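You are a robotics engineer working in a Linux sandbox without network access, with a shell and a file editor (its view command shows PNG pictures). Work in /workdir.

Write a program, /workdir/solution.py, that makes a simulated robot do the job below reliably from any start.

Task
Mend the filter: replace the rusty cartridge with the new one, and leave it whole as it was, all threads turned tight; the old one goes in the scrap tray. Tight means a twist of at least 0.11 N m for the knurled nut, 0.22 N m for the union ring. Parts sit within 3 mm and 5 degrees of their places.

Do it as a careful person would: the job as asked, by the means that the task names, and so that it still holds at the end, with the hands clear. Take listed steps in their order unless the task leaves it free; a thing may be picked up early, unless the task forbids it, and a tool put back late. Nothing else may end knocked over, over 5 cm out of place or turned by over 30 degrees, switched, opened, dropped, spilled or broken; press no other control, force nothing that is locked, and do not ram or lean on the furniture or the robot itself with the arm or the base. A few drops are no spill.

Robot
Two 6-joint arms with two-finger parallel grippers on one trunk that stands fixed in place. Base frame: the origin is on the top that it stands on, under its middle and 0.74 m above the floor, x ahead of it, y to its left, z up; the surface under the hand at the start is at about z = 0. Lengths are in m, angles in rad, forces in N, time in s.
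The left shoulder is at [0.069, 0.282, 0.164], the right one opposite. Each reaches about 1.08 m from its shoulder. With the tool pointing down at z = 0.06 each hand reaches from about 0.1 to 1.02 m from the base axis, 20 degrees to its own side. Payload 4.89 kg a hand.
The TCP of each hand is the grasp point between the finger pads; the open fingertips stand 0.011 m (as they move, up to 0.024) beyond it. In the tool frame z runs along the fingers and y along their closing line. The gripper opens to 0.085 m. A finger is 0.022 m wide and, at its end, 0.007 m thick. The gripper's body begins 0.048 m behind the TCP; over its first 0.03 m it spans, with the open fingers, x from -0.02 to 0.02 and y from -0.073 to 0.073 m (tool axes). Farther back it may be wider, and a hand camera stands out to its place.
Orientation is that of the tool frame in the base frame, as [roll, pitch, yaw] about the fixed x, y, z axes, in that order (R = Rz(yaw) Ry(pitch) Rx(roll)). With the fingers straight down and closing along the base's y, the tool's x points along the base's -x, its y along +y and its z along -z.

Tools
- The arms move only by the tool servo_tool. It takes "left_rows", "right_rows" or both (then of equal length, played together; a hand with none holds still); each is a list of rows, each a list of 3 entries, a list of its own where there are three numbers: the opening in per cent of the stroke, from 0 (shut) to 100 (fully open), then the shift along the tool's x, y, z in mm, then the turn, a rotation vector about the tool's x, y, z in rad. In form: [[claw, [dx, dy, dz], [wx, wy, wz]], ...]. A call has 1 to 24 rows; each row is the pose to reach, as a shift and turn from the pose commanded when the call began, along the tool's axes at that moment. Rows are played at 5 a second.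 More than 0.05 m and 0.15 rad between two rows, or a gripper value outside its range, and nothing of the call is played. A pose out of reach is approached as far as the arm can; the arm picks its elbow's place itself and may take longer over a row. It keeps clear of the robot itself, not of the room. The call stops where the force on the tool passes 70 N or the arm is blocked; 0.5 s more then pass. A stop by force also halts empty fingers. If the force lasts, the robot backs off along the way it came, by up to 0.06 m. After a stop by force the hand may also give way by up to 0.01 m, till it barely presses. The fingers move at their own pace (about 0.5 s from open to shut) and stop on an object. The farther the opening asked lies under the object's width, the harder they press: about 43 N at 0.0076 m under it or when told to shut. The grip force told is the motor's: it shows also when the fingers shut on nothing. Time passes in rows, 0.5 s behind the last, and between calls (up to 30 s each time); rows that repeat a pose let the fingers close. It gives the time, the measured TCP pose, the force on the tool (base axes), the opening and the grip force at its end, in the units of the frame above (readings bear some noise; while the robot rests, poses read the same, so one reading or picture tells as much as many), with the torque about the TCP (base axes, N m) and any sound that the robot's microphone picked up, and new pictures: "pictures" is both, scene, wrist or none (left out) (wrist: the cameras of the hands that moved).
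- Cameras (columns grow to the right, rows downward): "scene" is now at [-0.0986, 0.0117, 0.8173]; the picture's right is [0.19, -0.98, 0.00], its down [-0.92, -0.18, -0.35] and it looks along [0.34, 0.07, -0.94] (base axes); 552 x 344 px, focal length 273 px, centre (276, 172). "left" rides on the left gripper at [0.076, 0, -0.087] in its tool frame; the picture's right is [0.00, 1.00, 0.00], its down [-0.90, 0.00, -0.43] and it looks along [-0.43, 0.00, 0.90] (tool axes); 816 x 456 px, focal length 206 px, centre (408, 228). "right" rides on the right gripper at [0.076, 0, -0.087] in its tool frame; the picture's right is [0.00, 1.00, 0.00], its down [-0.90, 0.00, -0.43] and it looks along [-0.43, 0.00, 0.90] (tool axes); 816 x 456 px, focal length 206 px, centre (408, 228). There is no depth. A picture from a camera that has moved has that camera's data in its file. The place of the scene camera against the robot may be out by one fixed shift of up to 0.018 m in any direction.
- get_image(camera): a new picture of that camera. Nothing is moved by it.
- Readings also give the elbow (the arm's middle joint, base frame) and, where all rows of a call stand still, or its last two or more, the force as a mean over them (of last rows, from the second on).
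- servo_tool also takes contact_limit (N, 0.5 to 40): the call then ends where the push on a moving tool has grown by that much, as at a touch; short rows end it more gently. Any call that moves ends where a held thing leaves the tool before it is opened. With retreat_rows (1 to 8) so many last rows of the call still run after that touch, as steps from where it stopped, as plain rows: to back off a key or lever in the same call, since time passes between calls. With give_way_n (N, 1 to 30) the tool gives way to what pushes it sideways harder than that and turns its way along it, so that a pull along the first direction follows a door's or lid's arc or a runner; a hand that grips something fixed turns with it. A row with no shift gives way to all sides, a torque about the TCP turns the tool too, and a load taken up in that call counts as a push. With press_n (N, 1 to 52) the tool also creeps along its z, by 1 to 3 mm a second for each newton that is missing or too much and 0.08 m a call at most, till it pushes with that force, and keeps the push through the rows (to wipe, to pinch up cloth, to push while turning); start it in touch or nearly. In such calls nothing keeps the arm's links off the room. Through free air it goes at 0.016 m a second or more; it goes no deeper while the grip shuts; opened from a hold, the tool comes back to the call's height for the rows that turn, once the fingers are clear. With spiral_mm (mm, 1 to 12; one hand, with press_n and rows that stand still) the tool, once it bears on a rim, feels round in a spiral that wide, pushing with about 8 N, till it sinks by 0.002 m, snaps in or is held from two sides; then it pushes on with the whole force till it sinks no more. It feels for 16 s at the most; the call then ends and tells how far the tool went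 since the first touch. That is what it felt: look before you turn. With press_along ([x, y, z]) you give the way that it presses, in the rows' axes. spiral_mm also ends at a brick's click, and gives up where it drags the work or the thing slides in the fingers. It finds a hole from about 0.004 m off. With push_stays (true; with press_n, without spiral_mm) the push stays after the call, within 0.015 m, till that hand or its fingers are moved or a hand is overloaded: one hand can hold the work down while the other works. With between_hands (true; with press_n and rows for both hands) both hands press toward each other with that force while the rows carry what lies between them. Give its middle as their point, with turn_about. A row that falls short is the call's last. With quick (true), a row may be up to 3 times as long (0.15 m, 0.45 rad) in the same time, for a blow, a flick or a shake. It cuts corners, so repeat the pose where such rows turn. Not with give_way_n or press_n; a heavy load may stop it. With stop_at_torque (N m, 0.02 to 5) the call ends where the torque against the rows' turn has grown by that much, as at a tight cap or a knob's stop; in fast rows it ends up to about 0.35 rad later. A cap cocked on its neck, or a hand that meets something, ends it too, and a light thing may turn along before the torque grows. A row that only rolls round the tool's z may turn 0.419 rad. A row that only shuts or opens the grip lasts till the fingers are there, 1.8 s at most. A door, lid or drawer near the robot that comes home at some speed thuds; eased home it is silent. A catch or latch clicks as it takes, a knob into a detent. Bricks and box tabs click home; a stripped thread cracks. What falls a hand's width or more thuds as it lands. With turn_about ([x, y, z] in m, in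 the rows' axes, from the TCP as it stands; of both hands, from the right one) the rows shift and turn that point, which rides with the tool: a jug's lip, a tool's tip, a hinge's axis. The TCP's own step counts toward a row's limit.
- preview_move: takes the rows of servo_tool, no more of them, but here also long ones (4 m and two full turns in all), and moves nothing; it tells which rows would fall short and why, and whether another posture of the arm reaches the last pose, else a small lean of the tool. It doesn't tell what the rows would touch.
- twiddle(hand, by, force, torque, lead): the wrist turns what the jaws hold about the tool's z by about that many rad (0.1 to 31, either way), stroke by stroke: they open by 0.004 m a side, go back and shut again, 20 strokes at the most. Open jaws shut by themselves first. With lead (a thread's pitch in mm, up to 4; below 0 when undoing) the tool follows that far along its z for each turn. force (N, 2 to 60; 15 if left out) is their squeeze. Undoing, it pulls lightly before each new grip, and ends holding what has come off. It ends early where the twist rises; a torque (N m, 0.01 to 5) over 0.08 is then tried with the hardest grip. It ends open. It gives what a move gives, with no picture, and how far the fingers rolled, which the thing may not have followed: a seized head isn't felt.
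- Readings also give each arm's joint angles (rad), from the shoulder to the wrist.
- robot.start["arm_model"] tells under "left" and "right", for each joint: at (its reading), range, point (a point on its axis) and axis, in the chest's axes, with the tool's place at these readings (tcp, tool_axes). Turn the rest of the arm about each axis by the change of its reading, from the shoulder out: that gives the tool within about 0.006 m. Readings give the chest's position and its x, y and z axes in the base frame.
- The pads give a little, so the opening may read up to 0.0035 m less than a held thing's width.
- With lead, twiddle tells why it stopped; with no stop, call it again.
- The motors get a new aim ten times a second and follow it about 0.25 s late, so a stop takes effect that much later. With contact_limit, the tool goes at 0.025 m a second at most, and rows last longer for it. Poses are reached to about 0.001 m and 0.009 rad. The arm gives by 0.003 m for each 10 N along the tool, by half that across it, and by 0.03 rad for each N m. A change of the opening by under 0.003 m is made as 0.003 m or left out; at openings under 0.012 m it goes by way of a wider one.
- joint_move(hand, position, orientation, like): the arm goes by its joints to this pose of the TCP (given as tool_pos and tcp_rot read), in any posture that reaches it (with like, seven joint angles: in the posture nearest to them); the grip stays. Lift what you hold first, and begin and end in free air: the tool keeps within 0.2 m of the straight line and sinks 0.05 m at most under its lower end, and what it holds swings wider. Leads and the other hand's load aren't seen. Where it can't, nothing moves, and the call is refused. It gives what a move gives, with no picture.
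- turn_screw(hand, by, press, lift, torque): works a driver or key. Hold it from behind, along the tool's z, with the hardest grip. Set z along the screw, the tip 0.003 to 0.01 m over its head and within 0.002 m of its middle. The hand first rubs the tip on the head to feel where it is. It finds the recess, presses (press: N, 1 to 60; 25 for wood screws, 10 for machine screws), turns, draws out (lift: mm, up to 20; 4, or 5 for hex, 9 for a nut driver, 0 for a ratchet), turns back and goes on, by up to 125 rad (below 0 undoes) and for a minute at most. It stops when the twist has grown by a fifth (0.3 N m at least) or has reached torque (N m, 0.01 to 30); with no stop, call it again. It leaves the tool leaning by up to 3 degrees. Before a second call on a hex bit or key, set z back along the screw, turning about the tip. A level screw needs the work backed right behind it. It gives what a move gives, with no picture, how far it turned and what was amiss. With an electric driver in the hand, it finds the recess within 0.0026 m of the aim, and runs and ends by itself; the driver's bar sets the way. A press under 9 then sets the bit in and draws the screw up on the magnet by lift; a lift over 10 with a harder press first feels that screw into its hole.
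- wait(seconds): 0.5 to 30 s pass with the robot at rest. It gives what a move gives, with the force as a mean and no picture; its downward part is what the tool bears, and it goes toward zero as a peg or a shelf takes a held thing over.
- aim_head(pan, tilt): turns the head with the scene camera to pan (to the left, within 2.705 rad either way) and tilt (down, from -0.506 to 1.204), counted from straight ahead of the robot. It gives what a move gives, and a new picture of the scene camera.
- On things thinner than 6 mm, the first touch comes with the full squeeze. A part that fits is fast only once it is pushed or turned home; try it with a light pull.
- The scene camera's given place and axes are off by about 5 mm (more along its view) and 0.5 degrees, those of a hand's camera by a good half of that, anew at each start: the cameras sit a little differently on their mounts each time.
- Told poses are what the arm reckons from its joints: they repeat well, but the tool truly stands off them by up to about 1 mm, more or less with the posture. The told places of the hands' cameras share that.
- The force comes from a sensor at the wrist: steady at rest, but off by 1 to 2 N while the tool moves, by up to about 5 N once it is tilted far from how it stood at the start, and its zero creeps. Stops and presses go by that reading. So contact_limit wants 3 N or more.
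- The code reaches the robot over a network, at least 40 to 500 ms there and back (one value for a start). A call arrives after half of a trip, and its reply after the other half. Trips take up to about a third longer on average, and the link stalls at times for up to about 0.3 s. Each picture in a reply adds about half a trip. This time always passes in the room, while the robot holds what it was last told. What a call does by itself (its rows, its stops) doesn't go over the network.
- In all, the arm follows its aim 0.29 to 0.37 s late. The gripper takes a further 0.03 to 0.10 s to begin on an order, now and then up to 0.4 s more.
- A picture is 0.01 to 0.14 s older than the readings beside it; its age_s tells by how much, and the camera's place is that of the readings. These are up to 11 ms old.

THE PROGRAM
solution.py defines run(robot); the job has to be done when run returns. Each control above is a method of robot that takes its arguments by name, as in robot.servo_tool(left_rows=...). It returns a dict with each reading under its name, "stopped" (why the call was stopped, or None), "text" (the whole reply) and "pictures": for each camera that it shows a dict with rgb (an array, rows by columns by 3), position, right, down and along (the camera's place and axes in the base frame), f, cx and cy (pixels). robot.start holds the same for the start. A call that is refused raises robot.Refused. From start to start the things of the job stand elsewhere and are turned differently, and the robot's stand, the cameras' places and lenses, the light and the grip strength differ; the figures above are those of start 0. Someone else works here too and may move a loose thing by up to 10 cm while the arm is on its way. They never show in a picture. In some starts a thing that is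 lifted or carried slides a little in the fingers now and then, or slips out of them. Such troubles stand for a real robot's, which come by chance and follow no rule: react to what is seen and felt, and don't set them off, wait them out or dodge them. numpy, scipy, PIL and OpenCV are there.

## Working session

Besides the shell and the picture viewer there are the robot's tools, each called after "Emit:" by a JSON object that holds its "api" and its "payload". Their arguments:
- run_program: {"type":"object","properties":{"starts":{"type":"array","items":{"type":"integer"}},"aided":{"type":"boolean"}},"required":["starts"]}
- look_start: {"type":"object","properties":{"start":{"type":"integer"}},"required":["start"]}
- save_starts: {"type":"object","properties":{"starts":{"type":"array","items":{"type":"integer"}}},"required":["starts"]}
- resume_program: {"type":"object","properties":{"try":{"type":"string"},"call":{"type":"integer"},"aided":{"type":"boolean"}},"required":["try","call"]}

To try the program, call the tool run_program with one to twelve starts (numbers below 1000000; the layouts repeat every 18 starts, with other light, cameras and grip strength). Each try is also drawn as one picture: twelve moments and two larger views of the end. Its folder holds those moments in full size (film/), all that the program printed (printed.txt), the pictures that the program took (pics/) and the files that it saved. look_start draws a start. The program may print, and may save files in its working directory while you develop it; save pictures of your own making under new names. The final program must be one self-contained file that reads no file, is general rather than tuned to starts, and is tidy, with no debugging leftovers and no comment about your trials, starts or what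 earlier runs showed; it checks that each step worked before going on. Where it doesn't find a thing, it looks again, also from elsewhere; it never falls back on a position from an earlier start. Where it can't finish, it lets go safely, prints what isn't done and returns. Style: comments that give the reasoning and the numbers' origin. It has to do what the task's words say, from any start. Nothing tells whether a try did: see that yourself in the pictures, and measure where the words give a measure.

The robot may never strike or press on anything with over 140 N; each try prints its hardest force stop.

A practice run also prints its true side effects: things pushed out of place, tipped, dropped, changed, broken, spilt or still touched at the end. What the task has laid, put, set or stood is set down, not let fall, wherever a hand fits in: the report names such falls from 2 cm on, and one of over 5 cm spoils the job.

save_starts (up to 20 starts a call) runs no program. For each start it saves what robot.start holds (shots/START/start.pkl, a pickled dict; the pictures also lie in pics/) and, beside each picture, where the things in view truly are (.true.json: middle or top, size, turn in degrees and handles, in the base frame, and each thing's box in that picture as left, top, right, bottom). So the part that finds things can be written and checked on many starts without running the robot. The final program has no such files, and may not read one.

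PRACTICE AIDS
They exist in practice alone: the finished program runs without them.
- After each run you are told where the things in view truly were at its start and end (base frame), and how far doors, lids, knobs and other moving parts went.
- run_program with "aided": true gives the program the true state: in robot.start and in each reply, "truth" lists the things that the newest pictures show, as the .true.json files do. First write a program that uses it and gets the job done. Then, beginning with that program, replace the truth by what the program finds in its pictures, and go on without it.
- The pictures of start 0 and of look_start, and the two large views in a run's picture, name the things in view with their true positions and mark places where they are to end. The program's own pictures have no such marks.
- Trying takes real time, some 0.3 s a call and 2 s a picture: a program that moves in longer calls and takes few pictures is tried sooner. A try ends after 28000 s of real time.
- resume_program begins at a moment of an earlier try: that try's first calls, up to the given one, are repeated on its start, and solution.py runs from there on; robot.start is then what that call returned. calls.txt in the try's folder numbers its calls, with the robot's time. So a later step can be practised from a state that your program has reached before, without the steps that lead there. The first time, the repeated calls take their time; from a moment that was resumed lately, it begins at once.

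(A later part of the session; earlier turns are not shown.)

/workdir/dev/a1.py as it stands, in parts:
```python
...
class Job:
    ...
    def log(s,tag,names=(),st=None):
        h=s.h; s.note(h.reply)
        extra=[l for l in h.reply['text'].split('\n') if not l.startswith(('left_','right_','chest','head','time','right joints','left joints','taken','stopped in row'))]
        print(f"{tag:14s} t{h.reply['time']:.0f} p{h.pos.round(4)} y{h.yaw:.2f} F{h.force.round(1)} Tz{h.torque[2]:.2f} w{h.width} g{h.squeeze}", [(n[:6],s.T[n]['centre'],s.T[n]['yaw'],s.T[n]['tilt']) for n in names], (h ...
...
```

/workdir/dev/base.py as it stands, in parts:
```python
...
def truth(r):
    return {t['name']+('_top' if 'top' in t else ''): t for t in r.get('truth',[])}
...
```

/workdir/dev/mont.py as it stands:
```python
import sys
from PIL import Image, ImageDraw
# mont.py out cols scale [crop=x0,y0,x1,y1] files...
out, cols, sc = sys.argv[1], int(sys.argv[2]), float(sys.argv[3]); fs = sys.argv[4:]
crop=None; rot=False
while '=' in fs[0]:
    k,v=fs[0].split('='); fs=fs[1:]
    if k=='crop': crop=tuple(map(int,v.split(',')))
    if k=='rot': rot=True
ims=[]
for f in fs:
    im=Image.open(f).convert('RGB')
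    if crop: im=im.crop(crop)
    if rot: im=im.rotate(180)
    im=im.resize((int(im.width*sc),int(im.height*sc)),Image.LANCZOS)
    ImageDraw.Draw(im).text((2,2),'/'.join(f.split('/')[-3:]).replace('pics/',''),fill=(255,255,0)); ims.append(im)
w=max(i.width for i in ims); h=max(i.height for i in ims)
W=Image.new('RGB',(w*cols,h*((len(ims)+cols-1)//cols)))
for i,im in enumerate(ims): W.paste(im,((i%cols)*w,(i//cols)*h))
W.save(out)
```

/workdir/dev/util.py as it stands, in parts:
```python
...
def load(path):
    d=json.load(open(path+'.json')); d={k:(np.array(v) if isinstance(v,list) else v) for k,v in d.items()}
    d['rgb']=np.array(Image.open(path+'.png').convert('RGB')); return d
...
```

```bash
cd /workdir && cat runs/011_start0/log.txt | cut -c1-140; awk '$2>175 && $2<186' runs/009_start0/calls.txt; grep -n -v -E "^(left|right|chest|head|undo|tight)" runs/012_start0/log.txt | cut -c1-300 | head
```

```text
open cmd 1.900 felt 1.897 [-0.17 -0.12 -0.13 -0.12 -0.15 -0.11 -0.13] [-0.7 -2.   0.4] 0.0851 []
grip cmd 1.900 felt 1.902 [-0.23 -0.05 -0.11] [ 2.3 -1.6  1.6] 0.0589 []
undo cmd 1.925 felt 1.924 [-0.4  -0.08 -0.11] [2.9 0.3 1.4] 0.0589 []
undo cmd 1.950 felt 1.948 [-0.05 -0.4  -0.06] [2.2 0.6 1.6] 0.0589 []
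undo cmd 1.975 felt 1.970 [-0.02 -0.21 -0.1 ] [3.6 1.3 1.8] 0.0589 []
undo cmd 2.000 felt 2.000 [-0.23 -0.18 -0.26] [2.7 0.5 1. ] 0.0589 []
undo cmd 2.025 felt 2.023 [-0.17 -0.15 -0.18] [2.5 0.3 1.4] 0.0589 []
undo cmd 2.050 felt 2.049 [-0.19 -0.15 -0.15] [4.5 0.9 0.9] 0.0589 []
undo cmd 2.075 felt 2.074 [-0.21 -0.22 -0.2 ] [4.4 1.  0.8] 0.0589 []
undo cmd 2.100 felt 2.094 [-0.21 -0.21 -0.18] [4.  1.  0.7] 0.0593 []
undone cmd 2.600 felt 2.595 [-0.25 -0.3  -0.26] [4.6 1.6 1.3] 0.0589 []
stopped in row 15 (right hand): the torque grew by the amount asked; the commanded pose is now the measured one
stop cmd 1.850 felt 1.863 [-0.47 -0.28 -0.16] [-0.3 -1.2  1.4] 0.0589 []
tight cmd 1.825 felt 1.840 [0.06 0.11] [-0.2 -5.1  0.6] 0.0589 []
tight cmd 1.800 felt 1.821 [0.33 0.09] [-0.1 -5.7  0.5] 0.0589 []
tight cmd 1.775 felt 1.792 [0.31 0.26] [ 0.9 -6.   0.1] 0.0589 []
tight cmd 1.750 felt 1.773 [0.53 0.31] [ 1.5 -5.8  0. ] 0.0589 []
tight cmd 1.725 felt 1.747 [0.67 0.53] [ 1.7 -5.5  0.4] 0.0589 []
tight cmd 1.700 felt 1.722 [0.87 0.32] [ 2.2 -4.6  0.8] 0.0589 []
tight cmd 1.675 felt 1.694 [0.66 0.46] [ 0.3 -0.6  1. ] 0.0589 []
tight cmd 1.650 felt 1.678 [0.57 0.25] [ 0.6 -0.9  1.2] 0.0589 []
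tight cmd 1.625 felt 1.655 [0.91 0.43] [ 0.7 -0.8  1.2] 0.0589 []
tight cmd 1.600 felt 1.627 [0.88 0.51] [ 0.8 -1.   0.9] 0.0589 []
tight cmd 1.575 felt 1.588 [0.86 0.76] [ 0.  -1.   1.2] 0.0589 []
tight cmd 1.550 felt 1.559 [0.52 0.8 ] [-0.7 -1.8  1.1] 0.0585 []
tight cmd 1.525 felt 1.548 [-0.11  0.74] [ 0.9 -3.9  0.5] 0.0585 []
tight cmd 1.500 felt 1.514 [-0.63  0.64] [-0.6 -0.5  0.6] 0.0585 []
tight cmd 1.475 felt 1.492 [1.02 0.25] [-1.   0.2  1.1] 0.0585 []
tight cmd 1.450 felt 1.466 [1.14 0.94] [-0.4 -1.   0.1] 0.0585 []
tight cmd 1.425 felt 1.444 [ 1.01 -0.97] [-0.5 -0.8  0.3] 0.0585 []
tight cmd 1.400 felt 1.420 [1.14 0.65] [-0.7 -1.3 -0.2] 0.0585 []
tight cmd 1.375 felt 1.397 [1.19 0.42] [-0.8  1.9  0.1] 0.0585 []
tight cmd 1.350 felt 1.375 [ 0.65 -0.43] [-4.6 -0.6 -0.4] 0.0585 []
tight cmd 1.325 felt 1.355 [-0.54 -0.26] [-2.3  2.  -0.1] 0.0589 []
tight cmd 1.300 felt 1.329 [-0.32  0.46] [-5.7  1.8  0. ] 0.0589 []
tight cmd 1.275 felt 1.300 [ 0.91 -0.61] [-4.8 -1.1 -0. ] 0.0589 []
tight cmd 1.250 felt 1.279 [1.35 1.11] [-6.5  0.8 -0. ] 0.0589 []
tight cmd 1.225 felt 1.251 [ 0.41 -0.84] [-6.2  3.5 -0.5] 0.0589 []
tight cmd 1.200 felt 1.217 [ 0.46 -0.75] [-4.8  2.3 -0.4] 0.0589 []
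tight cmd 1.175 felt 1.193 [ 0.91 -0.79] [-6.4 -1.4 -0.1] 0.0589 []
tight cmd 1.150 felt 1.167 [-0.35 -0.89] [-6.9 -0.8 -0.2] 0.0589 []
tight cmd 1.125 felt 1.141 [ 0.61 -1.  ] [-6.4 -1.4 -0.6] 0.0585 []
tight cmd 1.100 felt 1.118 [ 0.68 -1.07] [-7.  -1.2 -0.6] 0.0585 []
open cmd 1.100 felt 1.118 [-0.04 -0.04 -0.06] [-1.  -0.5 -0.1] 0.0851 []
66 175.2 s get_image
67 177.1 s servo_tool
68 177.4 s get_image
69 180.9 s servo_tool
70 182.4 s servo_tool
71 182.7 s get_image
1:open cmd 1.573 felt 1.573 [0.03 0.03 0.03 0.03 0.03 0.03 0.02] [ 0.6 -1.4  0. ] 0.0524 []
2:grip cmd 1.573 felt 1.573 [0.03 0.04 0.05] [ 0.4 -0.9  1.2] 0.0334 []
12:time: 314.6
34:fingers rolled: 3.002
35:strokes: 2
36:grip cmd 0.269 felt 0.269 [0.03 0.01 0.01] [ 0.  -1.4  0.7] 0.0334 []
48:None
49:stop cmd 0.500 felt 0.505 [0.01 0.02 0.01] [-0.  -1.4 -0.5] 0.0334 []
```

Emit:
{"api": "resume_program", "payload": {"try": "009_start0", "call": 71, "aided": true}}

```text
start 0: the program ran to its end; ended at 421 s after 160 calls; force stops 0; side effects: none; picture: runs/013_start0/film.png
truly, at the start (base frame, m): new cartridge middle [0.227, -0.025, 0.038], turned -11.0 degrees; end disc middle [0.19, 0.15, 0.15], turned -90.0 degrees; filter bowl middle [0.19, 0.15, 0.122], turned -90.0 degrees; knurled nut middle [0.19, 0.15, 0.161], turned -90.0 degrees; union ring middle [0.19, 0.15, 0.065], turned -90.0 degrees; rusty cartridge middle [0.19, 0.15, 0.109], turned -90.0 degrees; scrap tray top [0.21, -0.18, 0.004], turned -90.0 degrees; leaflet middle [0.436, 0.163, 0.133], turned -87.0 degrees
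truly, at the end (base frame, m): new cartridge middle [0.227, -0.025, 0.038], turned -11.0 degrees; end disc middle [0.19, 0.15, 0.15], turned -90.0 degrees; filter bowl middle [0.379, -0.16, 0.056], turned -90.0 degrees; knurled nut middle [0.19, 0.15, 0.161], turned -110.0 degrees; union ring middle [0.379, -0.16, 0.009], turned -43.0 degrees; rusty cartridge middle [0.19, 0.15, 0.108], turned -90.0 degrees; scrap tray top [0.21, -0.18, 0.004], turned -90.0 degrees; leaflet middle [0.436, 0.163, 0.133], turned -87.0 degrees; scrap tray middle [0.21, -0.18, 0.013], turned -90.0 degrees
```

```bash
cd /workdir && grep -v -E "^(left|chest|head|right_(joint|elbow|grip))" runs/013_start0/log.txt | cut -c1-200
```

```text
open cmd -1.732 felt -1.732 [0.02 0.03 0.03 0.03 0.02 0.03 0.03] [ 0.6 -0.5  0.3] 0.0403 []
grip cmd -1.732 felt -1.734 [ 0.03 -0.03  0.  ] [ 1.2 -0.6  1. ] 0.0228 []
undo cmd -1.707 felt -1.707 [-0.07 -0.02  0.03] [-0.  -1.   1.1] 0.0228 []
undo cmd -1.682 felt -1.684 [-0.06  0.    0.02] [ 0.1 -0.7  1. ] 0.0224 []
undo cmd -1.657 felt -1.660 [-0.06 -0.05 -0.06] [ 0.1 -0.6  0.6] 0.0224 []
undo cmd -1.632 felt -1.634 [-0.07 -0.01 -0.01] [ 0.4 -0.3  0.3] 0.0224 []
undo cmd -1.607 felt -1.611 [-0.04  0.03  0.01] [-0.4 -0.6  0.4] 0.0224 []
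undo cmd -1.582 felt -1.585 [-0.01  0.01 -0.02] [-0.2 -0.9  0.6] 0.0224 []
undo cmd -1.557 felt -1.559 [-0.02  0.02 -0.01] [ 0.4 -0.5  0.5] 0.0224 []
undo cmd -1.532 felt -1.535 [-0.03 -0.02 -0.01] [ 0.5 -0.9  0.4] 0.0224 []
undone cmd -0.032 felt -0.037 [0.01 0.01 0.  ] [ 0.2 -1.3  0.1] 0.0224 []
time: 252.9
right_tool_pos: [0.1896, 0.1498, 0.1811]
right_tcp_rot: [3.14, 0.0, -2.883]
right_contact_force: [0.8, -0.5, 0.4]
right_mean force: [0.61, -0.9, 0.61]
right_ft_torque: [0.08, 0.13, 0.01]
fingers rolled: 1.588
strokes: 4
stopped: the twist at the wrist rose to the torque asked for
grip cmd 0.259 felt 0.259 [0.01 0.   0.01] [ 1.  -1.   0.8] 0.0224 []
undo cmd 0.284 felt 0.285 [-0.04 -0.02 -0.02] [ 0.3 -0.9 -0.2] 0.0224 []
undo cmd 0.309 felt 0.309 [-0.09 -0.03 -0.02] [ 0.3 -0.9  0.3] 0.0224 []
undo cmd 0.334 felt 0.332 [-0.07 -0.02 -0.01] [ 0.1 -0.8  0.1] 0.0224 []
undo cmd 0.359 felt 0.356 [-0.09 -0.02 -0.02] [ 0.2 -0.8 -0.2] 0.0224 []
undo cmd 0.384 felt 0.383 [-0.05 -0.02 -0.01] [ 0.5 -0.8  0.2] 0.0224 []
undo cmd 0.409 felt 0.409 [-0.04 -0.02 -0.01] [ 0.8 -0.6  0.4] 0.0224 []
undo cmd 0.434 felt 0.435 [-0.06 -0.02 -0.03] [ 0.2 -0.9 -0.5] 0.0224 []
undo cmd 0.459 felt 0.456 [-0.08 -0.03 -0.02] [ 0.9 -0.7 -0.4] 0.0224 []
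undo cmd 0.484 felt 0.482 [-0.05 -0.03  0.  ] [ 0.6 -1.1  0.2] 0.0224 []
undo cmd 0.509 felt 0.508 [-0.04 -0.01 -0.02] [ 0.6 -1.1  0.2] 0.0224 []
undone cmd 3.500 felt 3.496 [0.02 0.05 0.05] [-0.1 -1.1  0.2] 0.0224 []
stopped in row 19 (right hand): the torque grew by the amount asked; the commanded pose is now the measured one
stop cmd 1.379 felt 1.384 [-0.09  0.    0.03] [ 0.5 -1.6 -0. ] 0.0224 []
tight cmd 1.354 felt 1.362 [0.02 0.02] [ 0.2 -1.  -0. ] 0.0224 []
tight cmd 1.329 felt 1.337 [0.12 0.02] [ 0.1 -0.7  0.4] 0.0224 []
tight cmd 1.304 felt 1.311 [0.16 0.07] [ 0.2 -1.1 -0.5] 0.0224 []
tight cmd 1.279 felt 1.287 [0.16 0.1 ] [ 0.  -1.  -0.6] 0.0224 []
tight cmd 1.254 felt 1.262 [0.15 0.09] [ 0.1 -1.1  0.2] 0.0224 []
tight cmd 1.229 felt 1.238 [0.19 0.12] [ 0.5 -1.3  0.3] 0.0224 []
tight cmd 1.204 felt 1.213 [0.16 0.1 ] [ 0.4 -1.   0.6] 0.0224 []
tight cmd 1.179 felt 1.189 [0.23 0.11] [ 0.7 -1.   0.5] 0.0224 []
tight cmd 1.154 felt 1.165 [0.14 0.07] [ 0.4 -0.6  0.5] 0.0224 []
tight cmd 1.129 felt 1.140 [0.23 0.05] [ 0.6 -1.1  0.6] 0.0224 []
tight cmd 1.104 felt 1.117 [0.21 0.08] [ 0.4 -0.8  0.4] 0.0224 []
tight cmd 1.079 felt 1.088 [0.31 0.11] [ 0.2 -0.8  0.4] 0.0224 []
tight cmd 1.054 felt 1.065 [0.24 0.17] [ 0.3 -0.9  0.8] 0.0224 []
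tight cmd 1.029 felt 1.043 [0.25 0.17] [ 0.1 -0.9  0.8] 0.0224 []
tight cmd 1.004 felt 1.014 [0.35 0.18] [ 0.3 -0.6  0.3] 0.0224 []
tight cmd 0.979 felt 0.992 [0.37 0.12] [-0.  -0.8  0. ] 0.0224 []
tight cmd 0.954 felt 0.967 [0.36 0.22] [ 0.1 -0.3  0.2] 0.0224 []
tight cmd 0.929 felt 0.941 [0.4  0.15] [ 0.2 -0.7  0.4] 0.0224 []
tight cmd 0.904 felt 0.920 [0.28 0.2 ] [ 0.2 -0.8  0.4] 0.0224 []
tight cmd 0.879 felt 0.892 [0.38 0.15] [ 0.3 -0.8 -0. ] 0.0228 []
tight cmd 0.854 felt 0.870 [0.27 0.15] [ 0.3 -0.9  0.2] 0.0228 []
tight cmd 0.829 felt 0.840 [0.28 0.14] [ 0.5 -0.8  0.5] 0.0228 []
tight cmd 0.804 felt 0.817 [0.31 0.2 ] [ 0.3 -1.3  0.3] 0.0228 []
tight cmd 0.779 felt 0.791 [0.2  0.15] [ 0.4 -1.   0.1] 0.0228 []
tight cmd 0.754 felt 0.767 [0.17 0.17] [ 0.4 -0.5 -0.4] 0.0228 []
tight cmd 0.729 felt 0.742 [0.22 0.13] [ 0.3 -0.7  0.3] 0.0228 []
tight cmd 0.704 felt 0.712 [0.15 0.12] [-0.3 -1.2 -0.6] 0.0228 []
tight cmd 0.679 felt 0.688 [0.21 0.01] [ 0.5 -0.6 -0.7] 0.0228 []
tight cmd 0.654 felt 0.662 [0.2  0.01] [ 0.6 -1.2 -0.6] 0.0228 []
tight cmd 0.629 felt 0.636 [0.18 0.  ] [ 0.1 -1.4 -0.8] 0.0228 []
tight cmd 0.604 felt 0.610 [0.14 0.08] [ 0.5 -1.2 -0.6] 0.0228 []
tight cmd 0.579 felt 0.587 [0.13 0.02] [ 0.8 -1.2 -0.6] 0.0228 []
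tight cmd 0.554 felt 0.562 [0.07 0.03] [ 0.6 -0.6 -1.1] 0.0228 []
tight cmd 0.529 felt 0.531 [ 0.08 -0.02] [ 0.2 -1.2 -0.6] 0.0224 []
tight cmd 0.504 felt 0.512 [ 0.06 -0.04] [ 0.3 -1.  -0.8] 0.0224 []
tight cmd 0.479 felt 0.487 [0.1  0.08] [ 0.3 -0.7 -0.4] 0.0224 []
tight cmd 0.454 felt 0.463 [0.2  0.09] [ 0.4 -1.  -0.4] 0.0224 []
tight cmd 0.429 felt 0.440 [0.2 0.1] [-2.2 -1.5 -0.4] 0.022 []
tight cmd 0.404 felt 0.418 [0.27 0.17] [ 1.3 -0.4  0. ] 0.0224 []
tight cmd 0.379 felt 0.395 [0.32 0.19] [ 0.7 -0.8 -0.8] 0.0224 []
```

```bash
cd /workdir
grep -h " g[0-9][0-9]" runs/009_start16/printed.txt | head -2 | cut -c1-120; cat > /tmp/col.py <<'EOF'
import sys,glob,json,numpy as np,cv2
sys.path.insert(0,'/workdir/dev'); from util import *
def proj(p,X):
    d=np.array(X)-p['position']; return p['cx']+p['f']*(d@p['right'])/(d@p['along']), p['cy']+p['f']*(d@p['down'])/(d@p['along'])
for r in sorted(glob.glob('/workdir/runs/010_start*')):
    T=json.load(open(r+'/truth.json')); c=np.array(T['union ring']['centre']); n=np.array(T['new cartridge']['centre']); t=T['scrap tray']; t=np.array(t.get('top',t.get('centre')))
    fs=sorted(glob.glob(r+'/pics/*right.png'))[1:]
    out=[]
    for f in [fs[0],fs[3],fs[-1]]:
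        p=load(f[:-4]); L=np.log(cv2.GaussianBlur(p['rgb'].astype(np.float32),(0,0),1.0)+8)
        a=L[...,0]-L[...,1]; b=L[...,2]-L[...,1]
        m=(a+b<-0.05)&(L[...,1]>4.2)&(abs(a)<0.4)&(abs(b)<0.4)
        H,ea,eb=np.histogram2d(a[m],b[m],bins=40,range=[[-.4,.4]]*2); H=cv2.GaussianBlur(H,(0,0),1); i,j=np.unravel_index(H.argmax(),H.shape)
        k=(abs(a-ea[i]-.01)<.03)&(abs(b-eb[j]-.01)<.03)
        out.append('%5.2f %5.2f %3.0f'%(np.median(a[k]),np.median(b[k]),np.exp(np.median(L[...,1][k]))))
        if f==fs[0]: ref=np.array([np.median(a[k]),np.median(b[k]),np.median(L[...,1][k])]); p0=p; F=np.dstack([a,b,L[...,1]])-ref; 
    lf=np.array(T['leaflet']['centre'])
    s=[]
    for X in (n+[0.011,0,0.037], t):
        u,v=proj(p0,X); s.append(F[int(round(v)),int(round(u))].round(2))
    print(r[-2:],p0['f'],' | '.join(out),*s)
EOF
python /tmp/col.py; python dev/mont.py /tmp/m.png 3 0.8 crop=60,0,756,330 $(for r in runs/010_start*; do ls $r/pics/*right.png | sed -n 2p; done)
```

```text
ring 0.19      t33 p[0.1494 0.1468 0.0721] y2.79 F[ 0.5 -2.5 -3.9] Tz-0.07 w0.0589 g42.6 []  
ring 0.39      t39 p[0.1494 0.1468 0.0724] y2.79 F[ 0.5 -1.9 -3.2] Tz-0.05 w0.0589 g42.6 []  
18 206.3 -0.04 -0.11 160 | -0.04 -0.10 165 | -0.04 -0.10 157 [0.04 0.09 0.28] [ 0.64 -0.03 -0.45]
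19 206.3 -0.05 -0.07 164 | -0.05 -0.06 166 | -0.05 -0.06 174 [0.04 0.08 0.24] [ 0.69 -0.03 -0.52]
20 206.3 -0.04 -0.11 145 | -0.04 -0.11 146 | -0.04 -0.13 139 [0.05 0.08 0.23] [ 0.6   0.01 -0.34]
21 206.3 -0.03 -0.09 163 | -0.03 -0.09 173 | -0.03 -0.09 171 [0.04 0.07 0.23] [ 0.6  -0.01 -0.41]
22 206.3 -0.13 -0.03 156 | -0.12 -0.02 155 | -0.13 -0.03 149 [0.06 0.08 0.1 ] [ 0.63  0.02 -0.4 ]
23 206.3 -0.07 -0.07 156 | -0.07 -0.07 150 | -0.07 -0.07 158 [0.06 0.08 0.28] [ 0.64  0.02 -0.44]
24 206.3 -0.06 -0.09 109 | -0.05 -0.08 120 | -0.06 -0.09 110 [0.06 0.1  0.33] [ 0.72  0.01 -0.48]
25 206.3 -0.05 -0.11 129 | -0.04 -0.09 159 | -0.05 -0.11 144 [0.06 0.1  0.29] [ 0.71  0.   -0.46]
26 206.3 -0.07 -0.10 162 | -0.07 -0.09 151 | -0.07 -0.09 153 [0.03 0.04 0.03] [ 0.7   0.   -0.52]
27 206.3 -0.06 -0.09 149 | -0.06 -0.09 167 | -0.05 -0.09 151 [0.05 0.08 0.21] [ 0.6  -0.   -0.41]
28 206.3 -0.03 -0.06 157 | -0.03 -0.06 171 | -0.03 -0.06 181 [0.05 0.06 0.27] [ 0.6   0.01 -0.39]
29 206.3 -0.03 -0.11 144 | -0.03 -0.11 144 | -0.03 -0.11 153 [0.05 0.09 0.25] [ 0.69 -0.03 -0.51]
```

View /tmp/m.png

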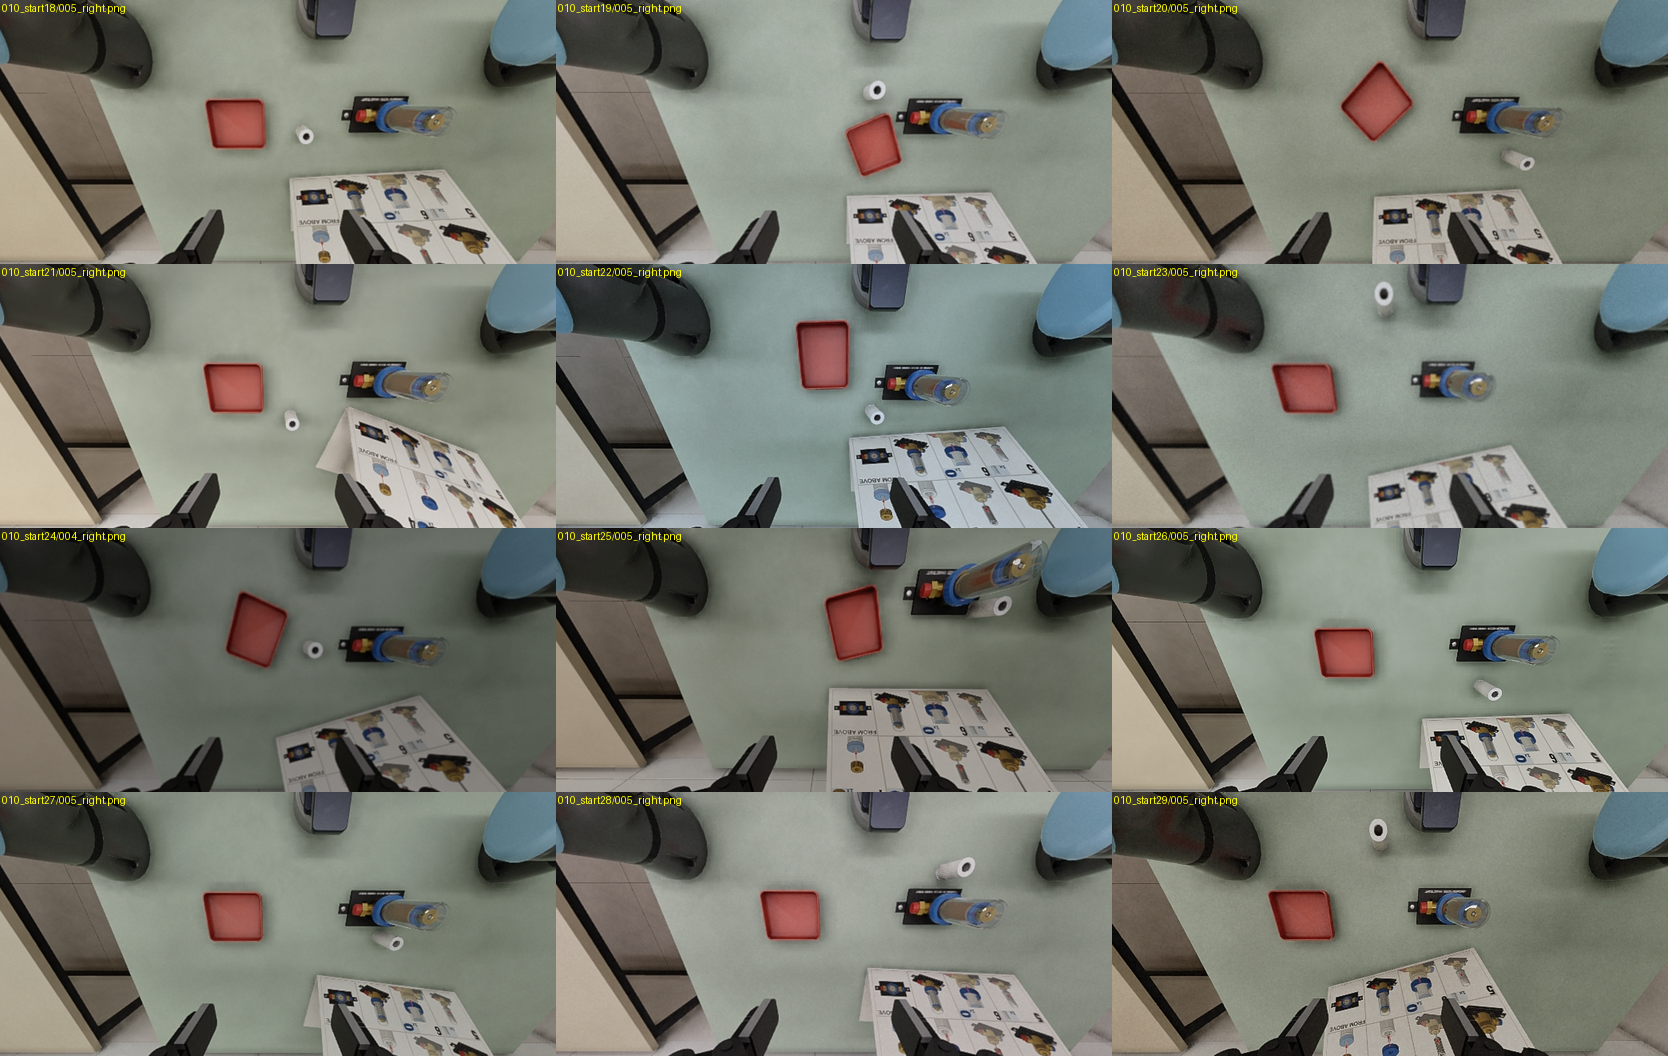

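```bash
cd /workdir && cat > /tmp/cls.py <<'EOF'
import sys,glob,json,numpy as np,cv2
sys.path.insert(0,'/workdir/dev'); from util import *
def feats(p):
    L=np.log(cv2.GaussianBlur(p['rgb'].astype(np.float32),(0,0),0.8)+8)
    return np.dstack([L[...,0]-L[...,1],L[...,2]-L[...,1],L[...,1]])
def ref(r):
    p=load(sorted(glob.glob(r+'/pics/*right.png'))[1][:-4]); F=feats(p)
    return np.median(F[40:210,220:600].reshape(-1,3),axis=0)
ims=[]
for f in sys.argv[1:]:
    r=f.split('/pics')[0]; p=load(f[:-4]); F=feats(p)-ref(r); a,b,l=F[...,0],F[...,1],F[...,2]
    g=np.clip((a+b)/0.2*200+50,0,255).astype(np.uint8); o=np.dstack([g]*3)
    o[l<-1.0]=(0,60,0)
    o[(a<-0.25)&(b>0.25)]=(0,0,255)
    o[(a>0.08)&(b<-0.25)]=(255,220,0)
    o[(a>0.25)&(b<-0.08)&(a>-b*0.9)]=(150,70,0)
    o[(a>0.45)&(b>-0.15)]=(255,0,0)
    ims.append(np.hstack([p['rgb'][:330,208:608],o[:330,208:608]]))
while len(ims)%2: ims.append(ims[0]*0)
Image.fromarray(np.vstack([np.hstack(ims[i:i+2]) for i in range(0,len(ims),2)])).save('/tmp/m.png')
EOF
P(){ ls runs/$1/pics/*right.png | sed -n $2p; }; python /tmp/cls.py $(P 010_start28 2) $(P 010_start23 11) $(P 010_start24 10) $(P 010_start27 11) $(P 010_start22 5) $(P 010_start28 10) runs/009_start0/pics/096_right.png runs/009_start0/pics/151_right.png $(P 009_start16 25) $(P 009_start16 33)
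```

```text
(no output)
```

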